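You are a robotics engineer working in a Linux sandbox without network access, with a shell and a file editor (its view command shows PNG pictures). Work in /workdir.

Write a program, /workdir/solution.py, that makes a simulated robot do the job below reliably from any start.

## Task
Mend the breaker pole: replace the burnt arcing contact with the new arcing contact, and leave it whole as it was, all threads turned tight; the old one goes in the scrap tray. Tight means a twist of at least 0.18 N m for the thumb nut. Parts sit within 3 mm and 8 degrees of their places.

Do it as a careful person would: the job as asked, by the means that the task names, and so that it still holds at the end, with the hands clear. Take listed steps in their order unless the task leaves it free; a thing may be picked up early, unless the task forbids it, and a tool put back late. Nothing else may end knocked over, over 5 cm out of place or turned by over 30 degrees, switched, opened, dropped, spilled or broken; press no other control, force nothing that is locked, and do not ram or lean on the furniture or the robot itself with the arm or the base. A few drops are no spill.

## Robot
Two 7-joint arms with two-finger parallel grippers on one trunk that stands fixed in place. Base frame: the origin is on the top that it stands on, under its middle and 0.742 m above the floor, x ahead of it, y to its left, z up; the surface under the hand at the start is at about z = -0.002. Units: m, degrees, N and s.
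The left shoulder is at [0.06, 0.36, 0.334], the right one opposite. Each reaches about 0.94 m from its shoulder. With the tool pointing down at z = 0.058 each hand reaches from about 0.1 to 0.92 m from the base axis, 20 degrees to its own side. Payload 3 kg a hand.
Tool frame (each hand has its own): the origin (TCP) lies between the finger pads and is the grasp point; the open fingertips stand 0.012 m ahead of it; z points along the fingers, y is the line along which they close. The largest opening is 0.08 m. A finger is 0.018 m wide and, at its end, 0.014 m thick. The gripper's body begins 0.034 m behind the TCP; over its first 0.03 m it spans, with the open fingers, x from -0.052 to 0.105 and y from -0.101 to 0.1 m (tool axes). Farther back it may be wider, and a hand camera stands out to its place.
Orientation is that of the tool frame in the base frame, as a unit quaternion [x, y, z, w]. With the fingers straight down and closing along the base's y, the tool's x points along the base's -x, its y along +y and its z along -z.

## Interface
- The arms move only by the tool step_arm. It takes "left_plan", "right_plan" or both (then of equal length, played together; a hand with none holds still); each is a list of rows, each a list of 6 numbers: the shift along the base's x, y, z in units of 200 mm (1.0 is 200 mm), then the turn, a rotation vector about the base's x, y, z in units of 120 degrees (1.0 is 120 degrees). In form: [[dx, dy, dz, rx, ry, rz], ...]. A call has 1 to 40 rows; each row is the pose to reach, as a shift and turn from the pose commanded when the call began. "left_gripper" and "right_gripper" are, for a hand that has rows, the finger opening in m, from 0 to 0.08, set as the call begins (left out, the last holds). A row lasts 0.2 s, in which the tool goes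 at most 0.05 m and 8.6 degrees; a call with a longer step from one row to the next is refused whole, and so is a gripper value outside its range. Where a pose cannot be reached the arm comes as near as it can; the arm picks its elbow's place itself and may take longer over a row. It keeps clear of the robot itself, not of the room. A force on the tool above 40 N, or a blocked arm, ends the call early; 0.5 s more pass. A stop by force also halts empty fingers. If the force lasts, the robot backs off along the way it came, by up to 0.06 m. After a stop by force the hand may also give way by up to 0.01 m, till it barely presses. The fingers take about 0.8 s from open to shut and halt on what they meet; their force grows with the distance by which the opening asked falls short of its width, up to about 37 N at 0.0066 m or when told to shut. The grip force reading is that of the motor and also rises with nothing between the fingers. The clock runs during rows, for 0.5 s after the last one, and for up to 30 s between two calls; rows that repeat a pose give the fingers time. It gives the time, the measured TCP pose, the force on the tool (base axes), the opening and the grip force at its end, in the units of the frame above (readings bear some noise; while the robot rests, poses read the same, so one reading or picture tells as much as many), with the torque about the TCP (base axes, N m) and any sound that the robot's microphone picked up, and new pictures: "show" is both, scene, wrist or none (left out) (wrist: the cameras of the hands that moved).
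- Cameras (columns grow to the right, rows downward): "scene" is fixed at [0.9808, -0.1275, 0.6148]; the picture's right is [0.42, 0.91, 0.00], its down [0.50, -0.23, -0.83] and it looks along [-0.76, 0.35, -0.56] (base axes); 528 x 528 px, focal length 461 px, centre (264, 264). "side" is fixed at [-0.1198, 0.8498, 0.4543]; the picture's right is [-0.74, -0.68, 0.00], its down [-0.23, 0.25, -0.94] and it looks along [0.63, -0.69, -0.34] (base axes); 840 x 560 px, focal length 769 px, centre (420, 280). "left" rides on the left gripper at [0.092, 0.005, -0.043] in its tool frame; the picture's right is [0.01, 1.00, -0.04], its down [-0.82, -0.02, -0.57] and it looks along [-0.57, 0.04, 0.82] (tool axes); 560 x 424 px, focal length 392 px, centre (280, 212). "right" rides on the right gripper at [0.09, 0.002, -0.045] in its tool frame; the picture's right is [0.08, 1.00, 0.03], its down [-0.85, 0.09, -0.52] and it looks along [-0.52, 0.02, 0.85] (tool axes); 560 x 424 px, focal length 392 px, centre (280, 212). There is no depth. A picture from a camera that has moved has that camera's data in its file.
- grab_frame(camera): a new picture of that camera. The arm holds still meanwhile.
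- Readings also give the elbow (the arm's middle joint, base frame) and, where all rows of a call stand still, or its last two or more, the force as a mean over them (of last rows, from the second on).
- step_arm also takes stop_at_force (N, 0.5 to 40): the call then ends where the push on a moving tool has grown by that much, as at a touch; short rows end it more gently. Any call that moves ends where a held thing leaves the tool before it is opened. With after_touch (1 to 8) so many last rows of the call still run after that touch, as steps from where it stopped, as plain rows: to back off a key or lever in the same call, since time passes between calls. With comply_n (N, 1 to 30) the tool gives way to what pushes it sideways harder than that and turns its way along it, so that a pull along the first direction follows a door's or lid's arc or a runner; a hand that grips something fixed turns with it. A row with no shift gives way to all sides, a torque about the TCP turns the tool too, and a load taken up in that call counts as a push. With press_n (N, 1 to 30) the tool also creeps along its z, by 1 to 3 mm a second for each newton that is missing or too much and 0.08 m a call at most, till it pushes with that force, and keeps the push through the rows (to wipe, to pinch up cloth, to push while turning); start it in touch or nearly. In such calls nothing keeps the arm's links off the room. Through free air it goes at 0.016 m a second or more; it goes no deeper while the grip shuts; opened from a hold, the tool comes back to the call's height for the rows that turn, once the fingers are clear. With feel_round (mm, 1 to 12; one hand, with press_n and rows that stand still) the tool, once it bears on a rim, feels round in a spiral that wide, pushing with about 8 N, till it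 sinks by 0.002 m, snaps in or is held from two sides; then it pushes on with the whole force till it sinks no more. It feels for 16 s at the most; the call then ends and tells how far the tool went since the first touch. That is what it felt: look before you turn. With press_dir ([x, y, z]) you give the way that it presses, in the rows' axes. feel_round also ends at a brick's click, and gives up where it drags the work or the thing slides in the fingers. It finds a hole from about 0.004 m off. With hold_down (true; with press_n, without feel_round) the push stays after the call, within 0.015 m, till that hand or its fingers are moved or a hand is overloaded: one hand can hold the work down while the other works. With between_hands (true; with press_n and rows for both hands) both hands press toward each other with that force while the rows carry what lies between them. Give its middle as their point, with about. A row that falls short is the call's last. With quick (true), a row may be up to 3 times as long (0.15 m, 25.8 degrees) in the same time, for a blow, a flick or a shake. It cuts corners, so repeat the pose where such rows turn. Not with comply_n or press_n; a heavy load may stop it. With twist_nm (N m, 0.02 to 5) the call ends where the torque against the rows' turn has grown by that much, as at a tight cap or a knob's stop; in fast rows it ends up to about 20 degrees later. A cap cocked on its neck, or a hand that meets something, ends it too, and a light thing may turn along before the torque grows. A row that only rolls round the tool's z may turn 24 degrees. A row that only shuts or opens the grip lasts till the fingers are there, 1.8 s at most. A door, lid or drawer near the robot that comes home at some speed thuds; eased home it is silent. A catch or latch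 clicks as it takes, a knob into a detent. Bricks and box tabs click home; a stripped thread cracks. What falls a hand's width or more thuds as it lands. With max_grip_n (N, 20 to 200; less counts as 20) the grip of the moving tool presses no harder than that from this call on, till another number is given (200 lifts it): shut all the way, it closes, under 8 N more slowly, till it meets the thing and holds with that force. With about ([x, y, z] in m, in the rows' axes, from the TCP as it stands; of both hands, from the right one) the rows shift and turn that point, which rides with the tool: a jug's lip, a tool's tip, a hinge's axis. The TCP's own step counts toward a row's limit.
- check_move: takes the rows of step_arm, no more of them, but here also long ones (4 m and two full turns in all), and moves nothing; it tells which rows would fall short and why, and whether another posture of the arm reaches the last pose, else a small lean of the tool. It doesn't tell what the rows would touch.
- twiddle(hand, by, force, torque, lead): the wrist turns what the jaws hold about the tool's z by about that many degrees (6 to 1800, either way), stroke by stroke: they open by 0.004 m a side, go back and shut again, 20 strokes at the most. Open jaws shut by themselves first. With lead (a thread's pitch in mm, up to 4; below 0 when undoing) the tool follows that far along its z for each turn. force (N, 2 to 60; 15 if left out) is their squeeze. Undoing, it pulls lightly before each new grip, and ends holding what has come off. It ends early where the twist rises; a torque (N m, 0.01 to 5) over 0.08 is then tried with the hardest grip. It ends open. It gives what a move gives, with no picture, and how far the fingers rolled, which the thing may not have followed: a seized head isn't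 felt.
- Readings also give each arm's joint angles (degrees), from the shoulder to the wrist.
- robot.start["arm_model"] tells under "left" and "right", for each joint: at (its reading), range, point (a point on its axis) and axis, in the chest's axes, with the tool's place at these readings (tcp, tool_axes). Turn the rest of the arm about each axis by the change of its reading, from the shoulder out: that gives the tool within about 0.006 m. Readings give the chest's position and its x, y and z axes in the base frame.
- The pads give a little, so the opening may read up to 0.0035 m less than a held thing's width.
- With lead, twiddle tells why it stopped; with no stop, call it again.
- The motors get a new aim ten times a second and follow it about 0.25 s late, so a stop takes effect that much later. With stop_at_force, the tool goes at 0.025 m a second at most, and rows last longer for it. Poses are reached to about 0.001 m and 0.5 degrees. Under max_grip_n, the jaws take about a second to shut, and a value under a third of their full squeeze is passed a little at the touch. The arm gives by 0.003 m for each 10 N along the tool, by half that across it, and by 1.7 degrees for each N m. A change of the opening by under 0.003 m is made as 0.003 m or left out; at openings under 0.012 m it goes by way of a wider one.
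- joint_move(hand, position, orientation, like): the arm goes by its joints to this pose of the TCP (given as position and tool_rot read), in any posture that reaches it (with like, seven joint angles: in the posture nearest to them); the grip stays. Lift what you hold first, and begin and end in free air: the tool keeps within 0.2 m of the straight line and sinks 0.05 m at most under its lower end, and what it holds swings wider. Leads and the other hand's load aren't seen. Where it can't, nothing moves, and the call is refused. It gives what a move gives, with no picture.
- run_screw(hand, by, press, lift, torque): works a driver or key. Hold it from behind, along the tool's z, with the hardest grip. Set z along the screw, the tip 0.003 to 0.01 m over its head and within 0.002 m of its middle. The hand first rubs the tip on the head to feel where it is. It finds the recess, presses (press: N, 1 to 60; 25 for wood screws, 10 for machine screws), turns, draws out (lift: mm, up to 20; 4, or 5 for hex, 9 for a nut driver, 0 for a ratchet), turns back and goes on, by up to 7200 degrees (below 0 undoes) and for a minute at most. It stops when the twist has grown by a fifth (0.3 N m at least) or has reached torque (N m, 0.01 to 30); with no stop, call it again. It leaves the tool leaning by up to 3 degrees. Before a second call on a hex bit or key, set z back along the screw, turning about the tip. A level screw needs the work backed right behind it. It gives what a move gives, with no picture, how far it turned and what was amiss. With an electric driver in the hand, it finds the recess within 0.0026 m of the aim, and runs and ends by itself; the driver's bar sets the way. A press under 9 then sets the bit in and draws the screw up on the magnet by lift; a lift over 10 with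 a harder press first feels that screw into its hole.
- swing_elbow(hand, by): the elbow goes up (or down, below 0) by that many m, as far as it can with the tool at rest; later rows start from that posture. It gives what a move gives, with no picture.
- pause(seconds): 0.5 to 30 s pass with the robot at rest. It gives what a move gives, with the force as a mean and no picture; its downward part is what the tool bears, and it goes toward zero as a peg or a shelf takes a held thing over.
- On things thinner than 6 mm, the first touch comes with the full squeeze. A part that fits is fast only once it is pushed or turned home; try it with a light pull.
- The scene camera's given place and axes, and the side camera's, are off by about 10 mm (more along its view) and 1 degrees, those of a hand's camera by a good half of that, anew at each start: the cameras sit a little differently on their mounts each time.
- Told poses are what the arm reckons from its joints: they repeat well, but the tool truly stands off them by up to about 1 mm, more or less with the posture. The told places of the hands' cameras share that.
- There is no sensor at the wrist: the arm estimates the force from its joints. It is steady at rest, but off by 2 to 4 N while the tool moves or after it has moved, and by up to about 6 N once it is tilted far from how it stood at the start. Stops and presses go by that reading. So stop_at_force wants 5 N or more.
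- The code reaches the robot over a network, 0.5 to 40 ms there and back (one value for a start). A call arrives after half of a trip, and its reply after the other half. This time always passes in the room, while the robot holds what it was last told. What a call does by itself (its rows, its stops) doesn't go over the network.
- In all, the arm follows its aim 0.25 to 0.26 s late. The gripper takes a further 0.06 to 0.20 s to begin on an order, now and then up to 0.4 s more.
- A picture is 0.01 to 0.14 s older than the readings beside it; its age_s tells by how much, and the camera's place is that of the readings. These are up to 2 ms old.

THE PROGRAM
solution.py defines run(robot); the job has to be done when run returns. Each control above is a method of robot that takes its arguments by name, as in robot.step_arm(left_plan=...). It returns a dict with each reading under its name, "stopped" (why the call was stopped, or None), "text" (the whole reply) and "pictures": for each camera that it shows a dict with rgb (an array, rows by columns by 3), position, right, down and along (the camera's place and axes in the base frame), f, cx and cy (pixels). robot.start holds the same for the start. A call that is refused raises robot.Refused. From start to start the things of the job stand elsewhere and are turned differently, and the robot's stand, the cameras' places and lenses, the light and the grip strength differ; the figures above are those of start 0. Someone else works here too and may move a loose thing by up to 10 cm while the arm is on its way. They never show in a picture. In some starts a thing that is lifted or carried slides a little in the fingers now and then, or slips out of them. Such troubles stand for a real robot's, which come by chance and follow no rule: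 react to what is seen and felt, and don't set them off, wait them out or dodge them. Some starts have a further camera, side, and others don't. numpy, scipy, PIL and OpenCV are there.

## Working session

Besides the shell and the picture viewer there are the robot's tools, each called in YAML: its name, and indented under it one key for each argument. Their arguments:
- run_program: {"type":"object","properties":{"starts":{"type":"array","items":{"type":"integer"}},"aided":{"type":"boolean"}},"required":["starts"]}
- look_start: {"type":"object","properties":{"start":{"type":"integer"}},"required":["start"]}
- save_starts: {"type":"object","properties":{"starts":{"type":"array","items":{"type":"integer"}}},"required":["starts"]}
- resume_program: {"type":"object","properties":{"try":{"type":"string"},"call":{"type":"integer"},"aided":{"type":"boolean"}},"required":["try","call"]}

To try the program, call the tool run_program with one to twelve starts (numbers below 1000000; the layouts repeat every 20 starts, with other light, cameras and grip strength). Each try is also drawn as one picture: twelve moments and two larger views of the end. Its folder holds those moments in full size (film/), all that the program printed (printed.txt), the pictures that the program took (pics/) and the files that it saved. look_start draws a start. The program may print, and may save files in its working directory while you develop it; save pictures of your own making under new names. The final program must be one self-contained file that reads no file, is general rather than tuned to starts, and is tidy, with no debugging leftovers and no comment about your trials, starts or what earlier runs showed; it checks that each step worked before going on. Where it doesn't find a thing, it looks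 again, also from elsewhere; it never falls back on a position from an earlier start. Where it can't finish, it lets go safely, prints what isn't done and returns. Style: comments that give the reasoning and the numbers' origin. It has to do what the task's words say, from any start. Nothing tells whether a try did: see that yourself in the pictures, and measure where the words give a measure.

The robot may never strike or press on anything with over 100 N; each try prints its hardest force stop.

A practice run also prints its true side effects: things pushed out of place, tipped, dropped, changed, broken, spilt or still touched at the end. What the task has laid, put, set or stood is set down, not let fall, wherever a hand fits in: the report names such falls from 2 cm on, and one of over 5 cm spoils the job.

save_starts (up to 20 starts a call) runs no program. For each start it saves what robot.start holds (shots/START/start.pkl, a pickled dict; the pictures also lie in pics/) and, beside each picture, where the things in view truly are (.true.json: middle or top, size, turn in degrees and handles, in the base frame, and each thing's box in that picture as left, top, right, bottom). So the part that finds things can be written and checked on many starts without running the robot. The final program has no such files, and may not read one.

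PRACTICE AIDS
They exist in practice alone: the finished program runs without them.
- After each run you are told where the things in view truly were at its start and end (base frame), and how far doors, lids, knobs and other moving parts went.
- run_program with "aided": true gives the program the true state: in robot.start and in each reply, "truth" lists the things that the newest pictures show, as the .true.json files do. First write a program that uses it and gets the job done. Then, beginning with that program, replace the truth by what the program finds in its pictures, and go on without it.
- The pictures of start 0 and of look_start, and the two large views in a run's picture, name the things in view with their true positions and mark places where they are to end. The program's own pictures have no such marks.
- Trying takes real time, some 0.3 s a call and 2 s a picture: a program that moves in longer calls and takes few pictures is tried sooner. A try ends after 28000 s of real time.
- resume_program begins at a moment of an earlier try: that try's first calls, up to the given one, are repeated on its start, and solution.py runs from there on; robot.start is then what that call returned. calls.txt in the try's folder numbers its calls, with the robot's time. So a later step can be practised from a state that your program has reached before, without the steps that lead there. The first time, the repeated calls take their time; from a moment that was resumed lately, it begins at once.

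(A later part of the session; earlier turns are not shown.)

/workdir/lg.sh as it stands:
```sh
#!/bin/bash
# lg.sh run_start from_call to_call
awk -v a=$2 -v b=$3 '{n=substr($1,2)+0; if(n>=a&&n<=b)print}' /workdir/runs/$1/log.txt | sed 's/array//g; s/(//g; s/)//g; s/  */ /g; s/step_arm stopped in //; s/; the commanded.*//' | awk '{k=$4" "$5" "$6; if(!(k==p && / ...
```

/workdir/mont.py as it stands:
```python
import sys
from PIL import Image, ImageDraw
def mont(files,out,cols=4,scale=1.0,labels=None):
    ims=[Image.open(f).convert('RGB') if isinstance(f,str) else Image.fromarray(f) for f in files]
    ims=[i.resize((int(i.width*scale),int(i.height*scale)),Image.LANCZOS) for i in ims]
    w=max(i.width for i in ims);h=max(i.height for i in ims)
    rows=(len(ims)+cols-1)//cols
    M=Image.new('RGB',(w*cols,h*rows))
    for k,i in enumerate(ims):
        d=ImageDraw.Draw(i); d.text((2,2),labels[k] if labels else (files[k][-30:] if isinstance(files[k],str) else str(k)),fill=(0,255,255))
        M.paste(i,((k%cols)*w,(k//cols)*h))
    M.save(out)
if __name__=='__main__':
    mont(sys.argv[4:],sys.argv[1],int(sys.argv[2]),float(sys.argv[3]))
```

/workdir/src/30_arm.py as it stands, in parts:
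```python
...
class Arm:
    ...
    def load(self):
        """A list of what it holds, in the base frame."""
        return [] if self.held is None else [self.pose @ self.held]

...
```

View /tmp/m.png

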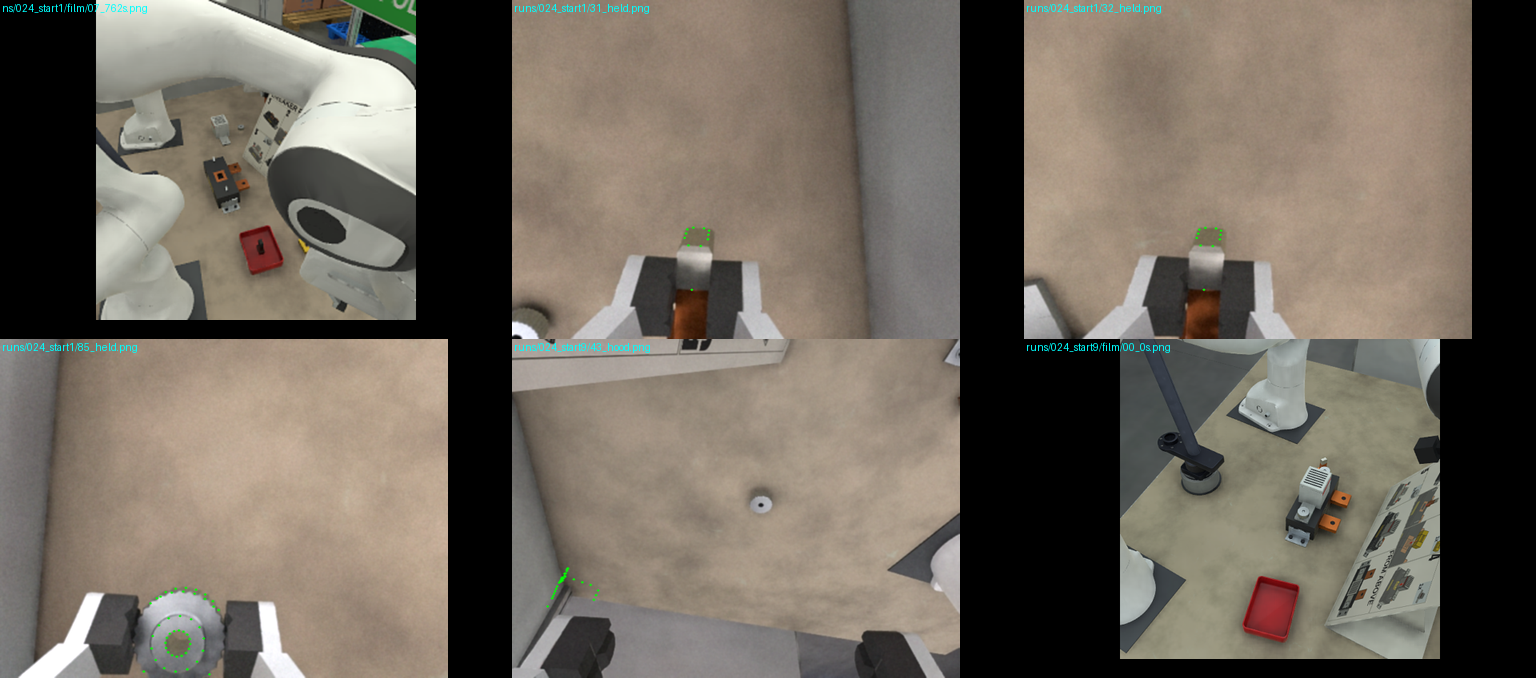

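```bash
cd /workdir && ls shots/*/pics/000_side.png | wc -l; python mont.py /tmp/m.png 4 0.46 $(ls shots/*/pics/000_side.png | sort -t/ -k2 -n); python mont.py /tmp/n.png 5 0.58 $(ls shots/*/pics/000_scene.png | sort -t/ -k2 -n)
```

```text
20
```

View /tmp/m.png

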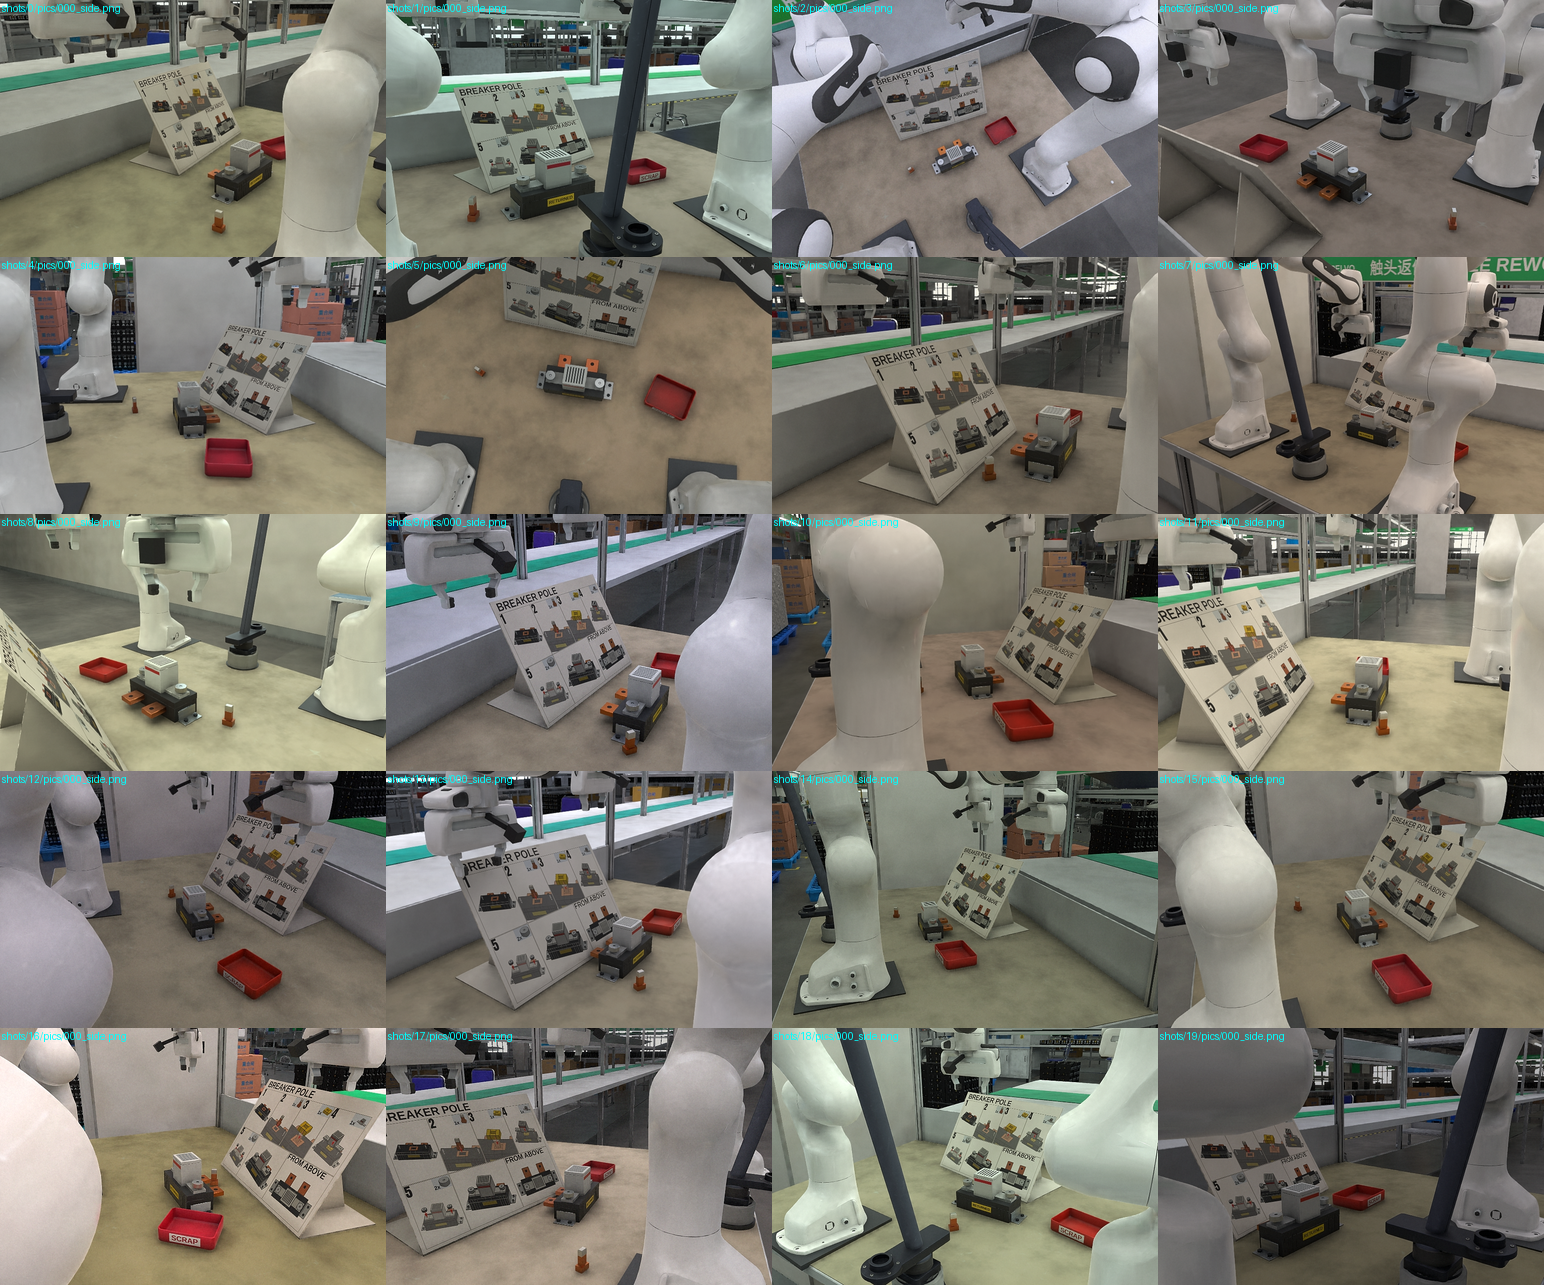

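View /tmp/n.png

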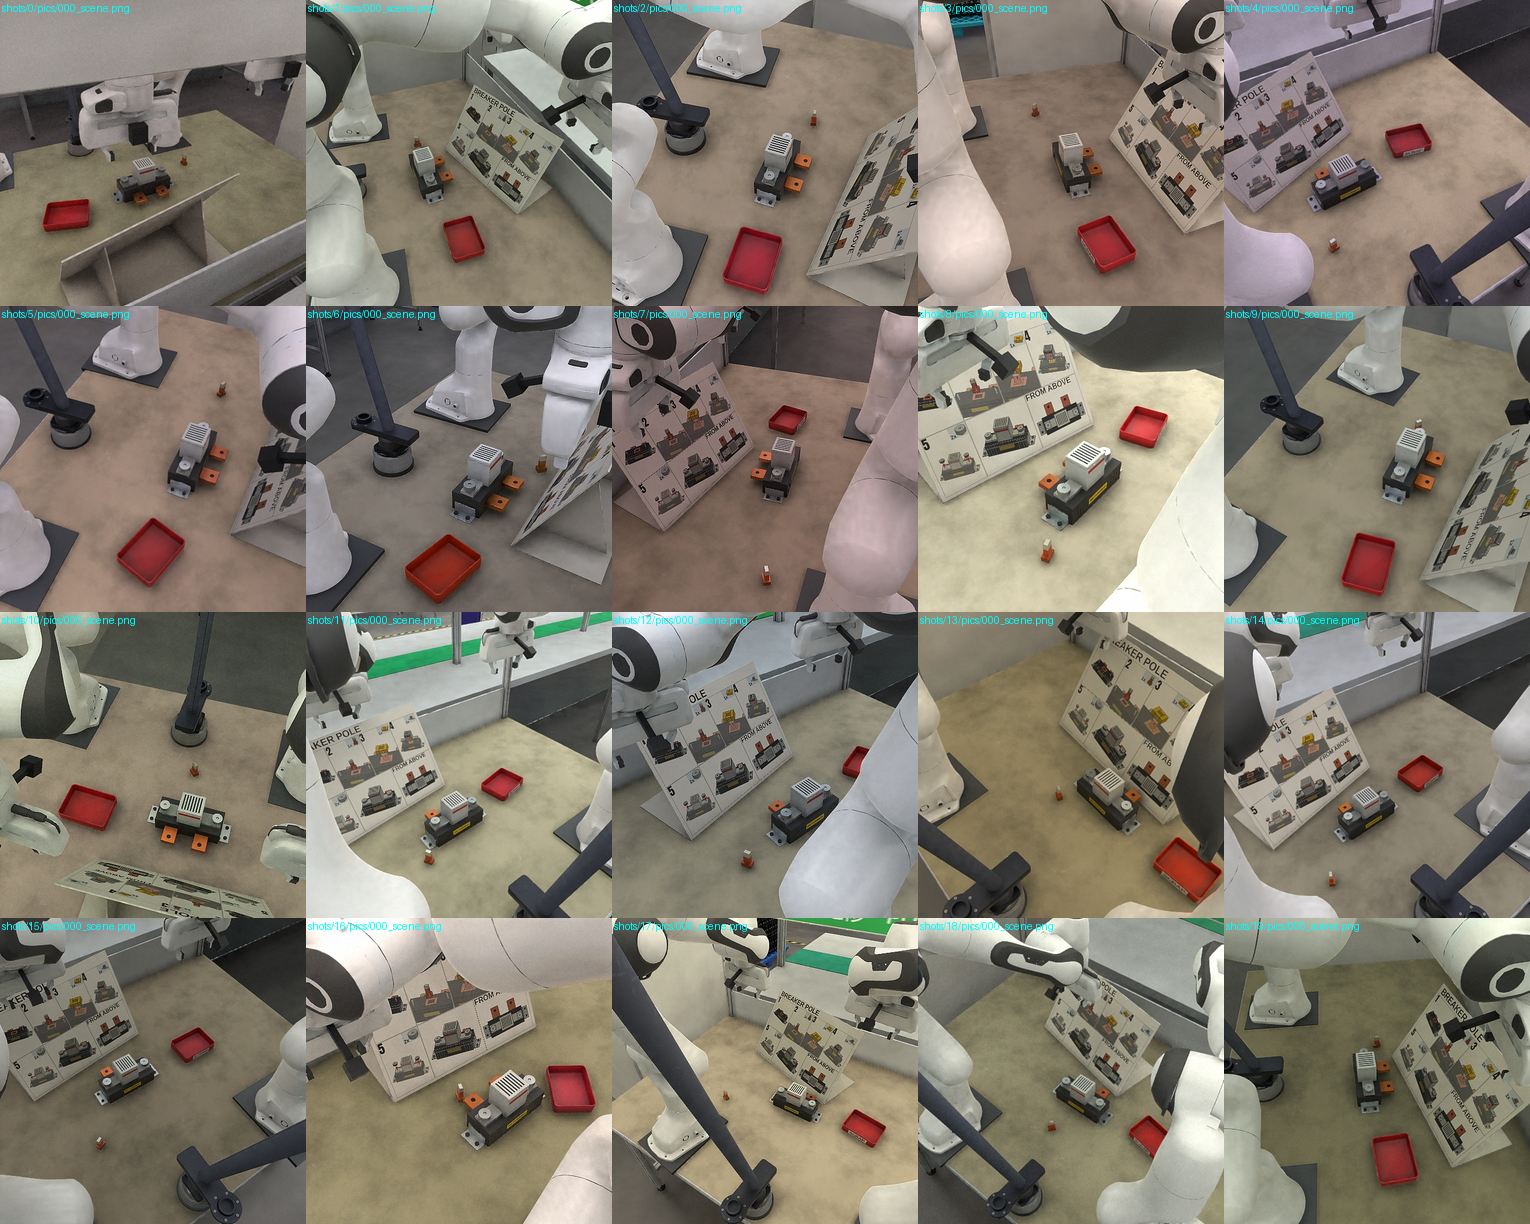

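```bash
cd /workdir; cat > t10.py <<'E'
import pickle,numpy as np,cv2,sys
xs=np.arange(1.0,-.25,-.004); ys=np.arange(.95,-.95,-.004)
X,Y=np.meshgrid(xs,ys,indexing='ij'); P=np.stack([X,Y,0*X],-1)
pick={0:'side',1:'side',2:'side',3:'scene',4:'scene',5:'side',6:'side',7:'side',8:'scene',9:'side',10:'side',11:'scene',12:'side',13:'side',14:'side',15:'side',16:'side',17:'scene',18:'scene',19:'side'}
T=[]
for s in (0,1,2,3,4,6,9,10,11,12,13,14,15,16,17,18):
    st=pickle.load(open(f'shots/{s}/start.pkl','rb')); c=st['pictures'][pick[s]]
    q=(P-c['position'])@np.array([c['right'],c['down'],c['along']]).T
    u=(c['cx']+c['f']*q[...,0]/np.maximum(q[...,2],1e-3)).astype('f');v=(c['cy']+c['f']*q[...,1]/np.maximum(q[...,2],1e-3)).astype('f')
    im=cv2.remap(np.uint8(c['rgb']),u,v,cv2.INTER_LINEAR)[...,::-1].copy(); im=np.clip(im*1.3,0,255).astype(np.uint8)
    for x in (0,.6,.7,.8): r=int(round((1-x)/.004)); im[r,::3]=(0,255,0) if x==.6 else (0,255,255)
    for y in (-.7,-.6,.6,.7): r=int(round((.95-y)/.004)); im[::3,r]=(0,255,0) if abs(y)==.6 else (0,255,255)
    cv2.putText(im,str(s),(5,305),0,.7,(255,255,0),2); T.append(im)
cv2.imwrite('/tmp/m.png',np.vstack([np.hstack(T[i:i+4]) for i in range(0,16,4)]))
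E
python t10.py
```

```text
(no output)
```

View /tmp/m.png

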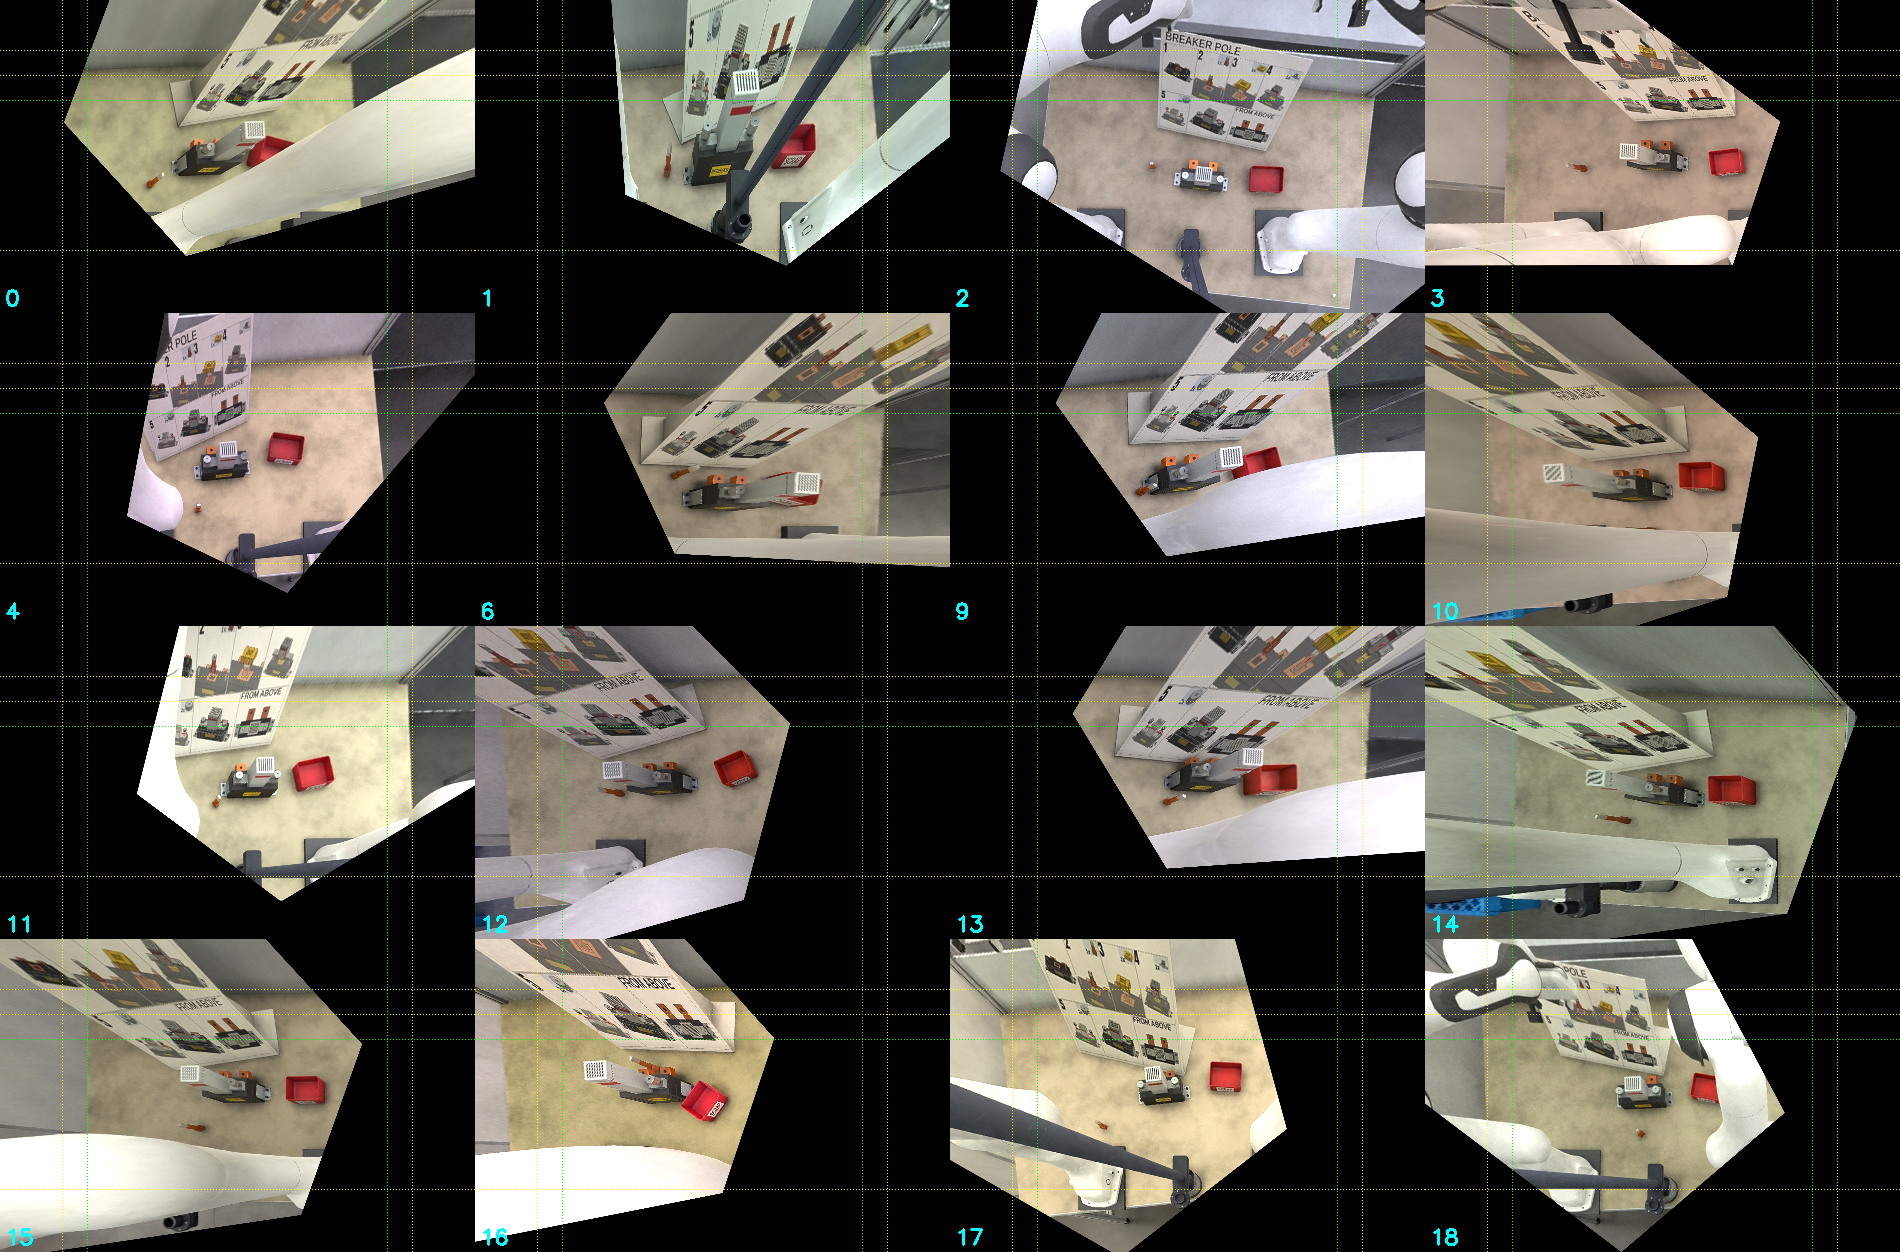

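```bash
cd /workdir && ./lg.sh 024_start19 560 640 150 | grep -v "carry\|pole"; echo ...; ./lg.sh 024_start18 628 1000 150 | grep "plan\|!!\|down"; for s in 9 10 15 17; do grep -A3 "hunt hood" runs/024_start$s/log.txt | grep inspect | awk '{printf "%s %s; ", $3, $4}'; echo; done
```

```text
[568 913] 35_keeper 1.00 [361.4, 101.9, -2.8], 14.6, 0 ERR [ 0.4 -0.1 0.2] yaw -0.4 tilt 180 inspect
[568 913] inspect 4.3s True
[568 913] >> put_on keeper
[569 913] plan 0.9s keeper right 'take yaw -165 tilt 0', 'put', [310., -16., 62.], 1, 0, 0.008
[576 926] 38_keeper 1.00 [361.3, 101.6, -2.8], -165.4, 0 ERR [ 0.3 -0.4 0.2] yaw -0.4 tilt 180
[587 945] 39_held 0.99 [309.6, -16.5, 102.6], 1.6, 2 ERR [0.4 0.4 0.5] yaw -0.4 tilt 180 [-0.12 -0.25 -1.71] 0.99 [-0.12 -0.25 -1.71]
[594 958] row 10 right hand: touch
[594 958] insert [-0.08 1.29 0.08] 0.02
[595 961] press 0 [-5.5 -4.9 29.8] False
[596 965] press 0 [-3.4 -4.3 30.2] False
[600 970] 40_keeper 1.00 [309.5, -16.2, 45.9], 1.1, 0 
[600 970] home [-0.18 0.03 -0.75] False
[600 970] >> put_on keeper
[601 970] plan 0.7s keeper right 'take yaw 1 tilt 0', 'put', [310., -16., 62.], 1, 0, 0.016
[607 975] 41_keeper 1.00 [309.4, -16.2, 46.1], 1.1, 0 
[619 992] 42_held 0.98 [310.2, -16.1, 102.1], 1.3, 3 ERR [ 0.9 -0.1 0.1] yaw -0.7 tilt 179 [-0.06 -1.06 -2.39] 0.98 [-0.06 -1.06 -2.39]
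[626 1006] row 11 right hand: touch
[626 1006] insert [ 0.08 0.09 -0.79] 0.14
[627 1009] press 0 [-2.2 -5.9 29.5] False
[628 1013] press 0 [-0.5 -0.8 24.1] False
[632 1017] 43_keeper 0.94 [309.6, -16.6, 47.2], 1.7, 0 ERR [0.6 0.4 1.2] yaw -0.3 tilt 180
[632 1017] home [-0.1 -0.32 0.59] False
[632 1017] >> put_on keeper
[633 1017] plan 0.7s keeper right 'take yaw 2 tilt 0', 'put', [310., -16., 62.], 1, 0, 0.016
[637 1021] 44_keeper 0.92 [309.6, -16.9, 46.9], 1.8, 0 ERR [0.6 0.1 0.8] yaw -0.2 tilt 180
...
[630 958] plan 2.1s right nut right 'take yaw -122 tilt 0', 'put', [350., 330., 6.], -122, 0, 0.016
[644 980] plan 0.2s right nut right 'take yaw -122 tilt 0', 'put', [351., 330., 7.], -32, 0, 0.016
[652 996] !! Slip it slipped out of the fingers
[675 1033] plan 4.6s right nut left 'take yaw 90 tilt 47', 'put', [400., 422., 10.], 90, 25, 0.016
[690 1054] plan 0.1s right nut left 'take yaw 90 tilt 47', 'put', [351., 429., 9.], 90, 47, 0.016
[696 1067] down [ 0.07 0.44 -0.34]
[700 1070] plan 3.1s right nut left 'take yaw 60 tilt 0', 'put', [450., 430., 7.], 60, 0, 0.016
[712 1089] plan 0.1s right nut left 'take yaw 60 tilt 0', 'put', [450., 430., 7.], 60, 0, 0.016
[718 1102] down [-0.11 -0.48 -0.04]
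[722 1104] plan 2.6s right nut left 'take yaw 90 tilt 47', 'put', [ 394., -365., 10.], -43, 25, 0.016
[734 1124] plan 0.2s right nut left 'take yaw 90 tilt 47', 'put', [200., 131., 9.], -90, 47, 0.016
[737 1131] !! Slip it slipped out of the fingers
[761 1166] plan 1.6s right nut right 'take yaw 10 tilt 0', 'put', [200., 80., 7.], 10, 0, 0.016
[776 1189] plan 0.1s right nut right 'take yaw 10 tilt 0', 'put', [199., 80., 6.], 10, 0, 0.016
[783 1197] !! Slip it slipped out of the fingers
[802 1214] plan 4.1s right nut right 'take yaw 117 tilt 20', 'put', [ 547., -363., 10.], 117, 52, 0.016
[816 1239] plan 0.1s right nut right 'take yaw 117 tilt 20', 'put', [ 350., -370., 9.], 162, 20, 0.016
[823 1256] down [-0.24 -0.06 -0.29]
[827 1258] plan 3.6s right nut right 'take yaw 42 tilt 0', 'put', [ 450., -420., 6.], 87, 0, 0.016
[839 1281] plan 0.1s right nut right 'take yaw 42 tilt 0', 'put', [ 450., -420., 7.], 87, 0, 0.016
[846 1295] down [-0.3 -0.01 -0.29]
[850 1298] plan 3.3s right nut right 'take yaw -93 tilt 20', 'put', [ 557., -420., 10.], -1, 51, 0.016
[863 1320] plan 0.1s right nut right 'take yaw -93 tilt 20', 'put', [ 550., -420., 9.], -93, 20, 0.016
[870 1334] down [ 0.7 -0.23 0.29]
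[874 1337] plan 3.1s right nut right 'take yaw 87 tilt 47', 'put', [ 533., -317., 14.], -8, 25, 0.016
[887 1363] !! Mishap the fingers didn't close on it
[906 1383] plan 3.3s right nut right 'take yaw 30 tilt 47', 'put', [ 542., -318., 10.], -15, 25, 0.016
[916 1407] plan 0.1s right nut right 'take yaw 30 tilt 47', 'put', [ 550., -320., 9.], 30, 47, 0.016
[923 1421] down [ 0.44 0.37 -0.14]
[927 1424] plan 3.9s right nut right 'take yaw -60 tilt 20', 'put', [ 467., -322., 13.], -9, 52, 0.016
[939 1447] !! Mishap the fingers didn't close on it
[957 1463] plan 4.4s right nut right 'take yaw 28 tilt 47', 'put', [ 546., -213., 10.], -62, 25, 0.016
[971 1491] plan 0.1s right nut right 'take yaw 28 tilt 47', 'put', [ 350., -420., 9.], 73, 47, 0.016
[977 1504] down [-0.01 -0.67 0.01]
[981 1507] plan 3.2s right nut right 'take yaw -47 tilt 47', 'put', [ 441., -406., 14.], -54, 26, 0.016
[993 1529] !! Mishap the fingers didn't close on it
09_hood 0.98; 10_hood 0.98; 11_hood 0.98; 13_hood 1.00; 14_hood 1.00; 15_hood 1.00; 17_hood 0.41; 18_hood 0.41; 19_hood 0.41; 44_hood 0.33; 45_hood 0.33; 46_hood 0.33; 68_hood 0.35; 69_hood 0.35; 70_hood 0.35; 
15_hood 0.84; 16_hood 0.84; 17_hood 0.84; 20_hood 0.99; 21_hood 0.99; 22_hood 0.99; 46_hood 0.40; 47_hood 0.40; 48_hood 0.40; 
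09_hood 1.00; 10_hood 1.00; 11_hood 1.00; 39_hood 0.37; 40_hood 0.37; 41_hood 0.37; 
33_hood 0.77; 34_hood 0.77; 35_hood 0.77; 37_hood 0.52; 38_hood 0.52; 39_hood 0.52; 
```

```bash
cd /workdir; python mont.py /tmp/m.png 4 0.7 runs/024_start9/1[78]_hood.png runs/024_start10/4[67]_hood.png runs/024_start15/{39,40}_hood.png runs/024_start17/3[78]_hood.png runs/024_start19/38_keeper.png runs/024_start19/40_keeper.png $(ls runs/024_start19/*keeper.png | sed -n 2p) $(ls runs/024_start18/*right_nut.png | tail -4 | head -1)
```

```text
(no output)
```

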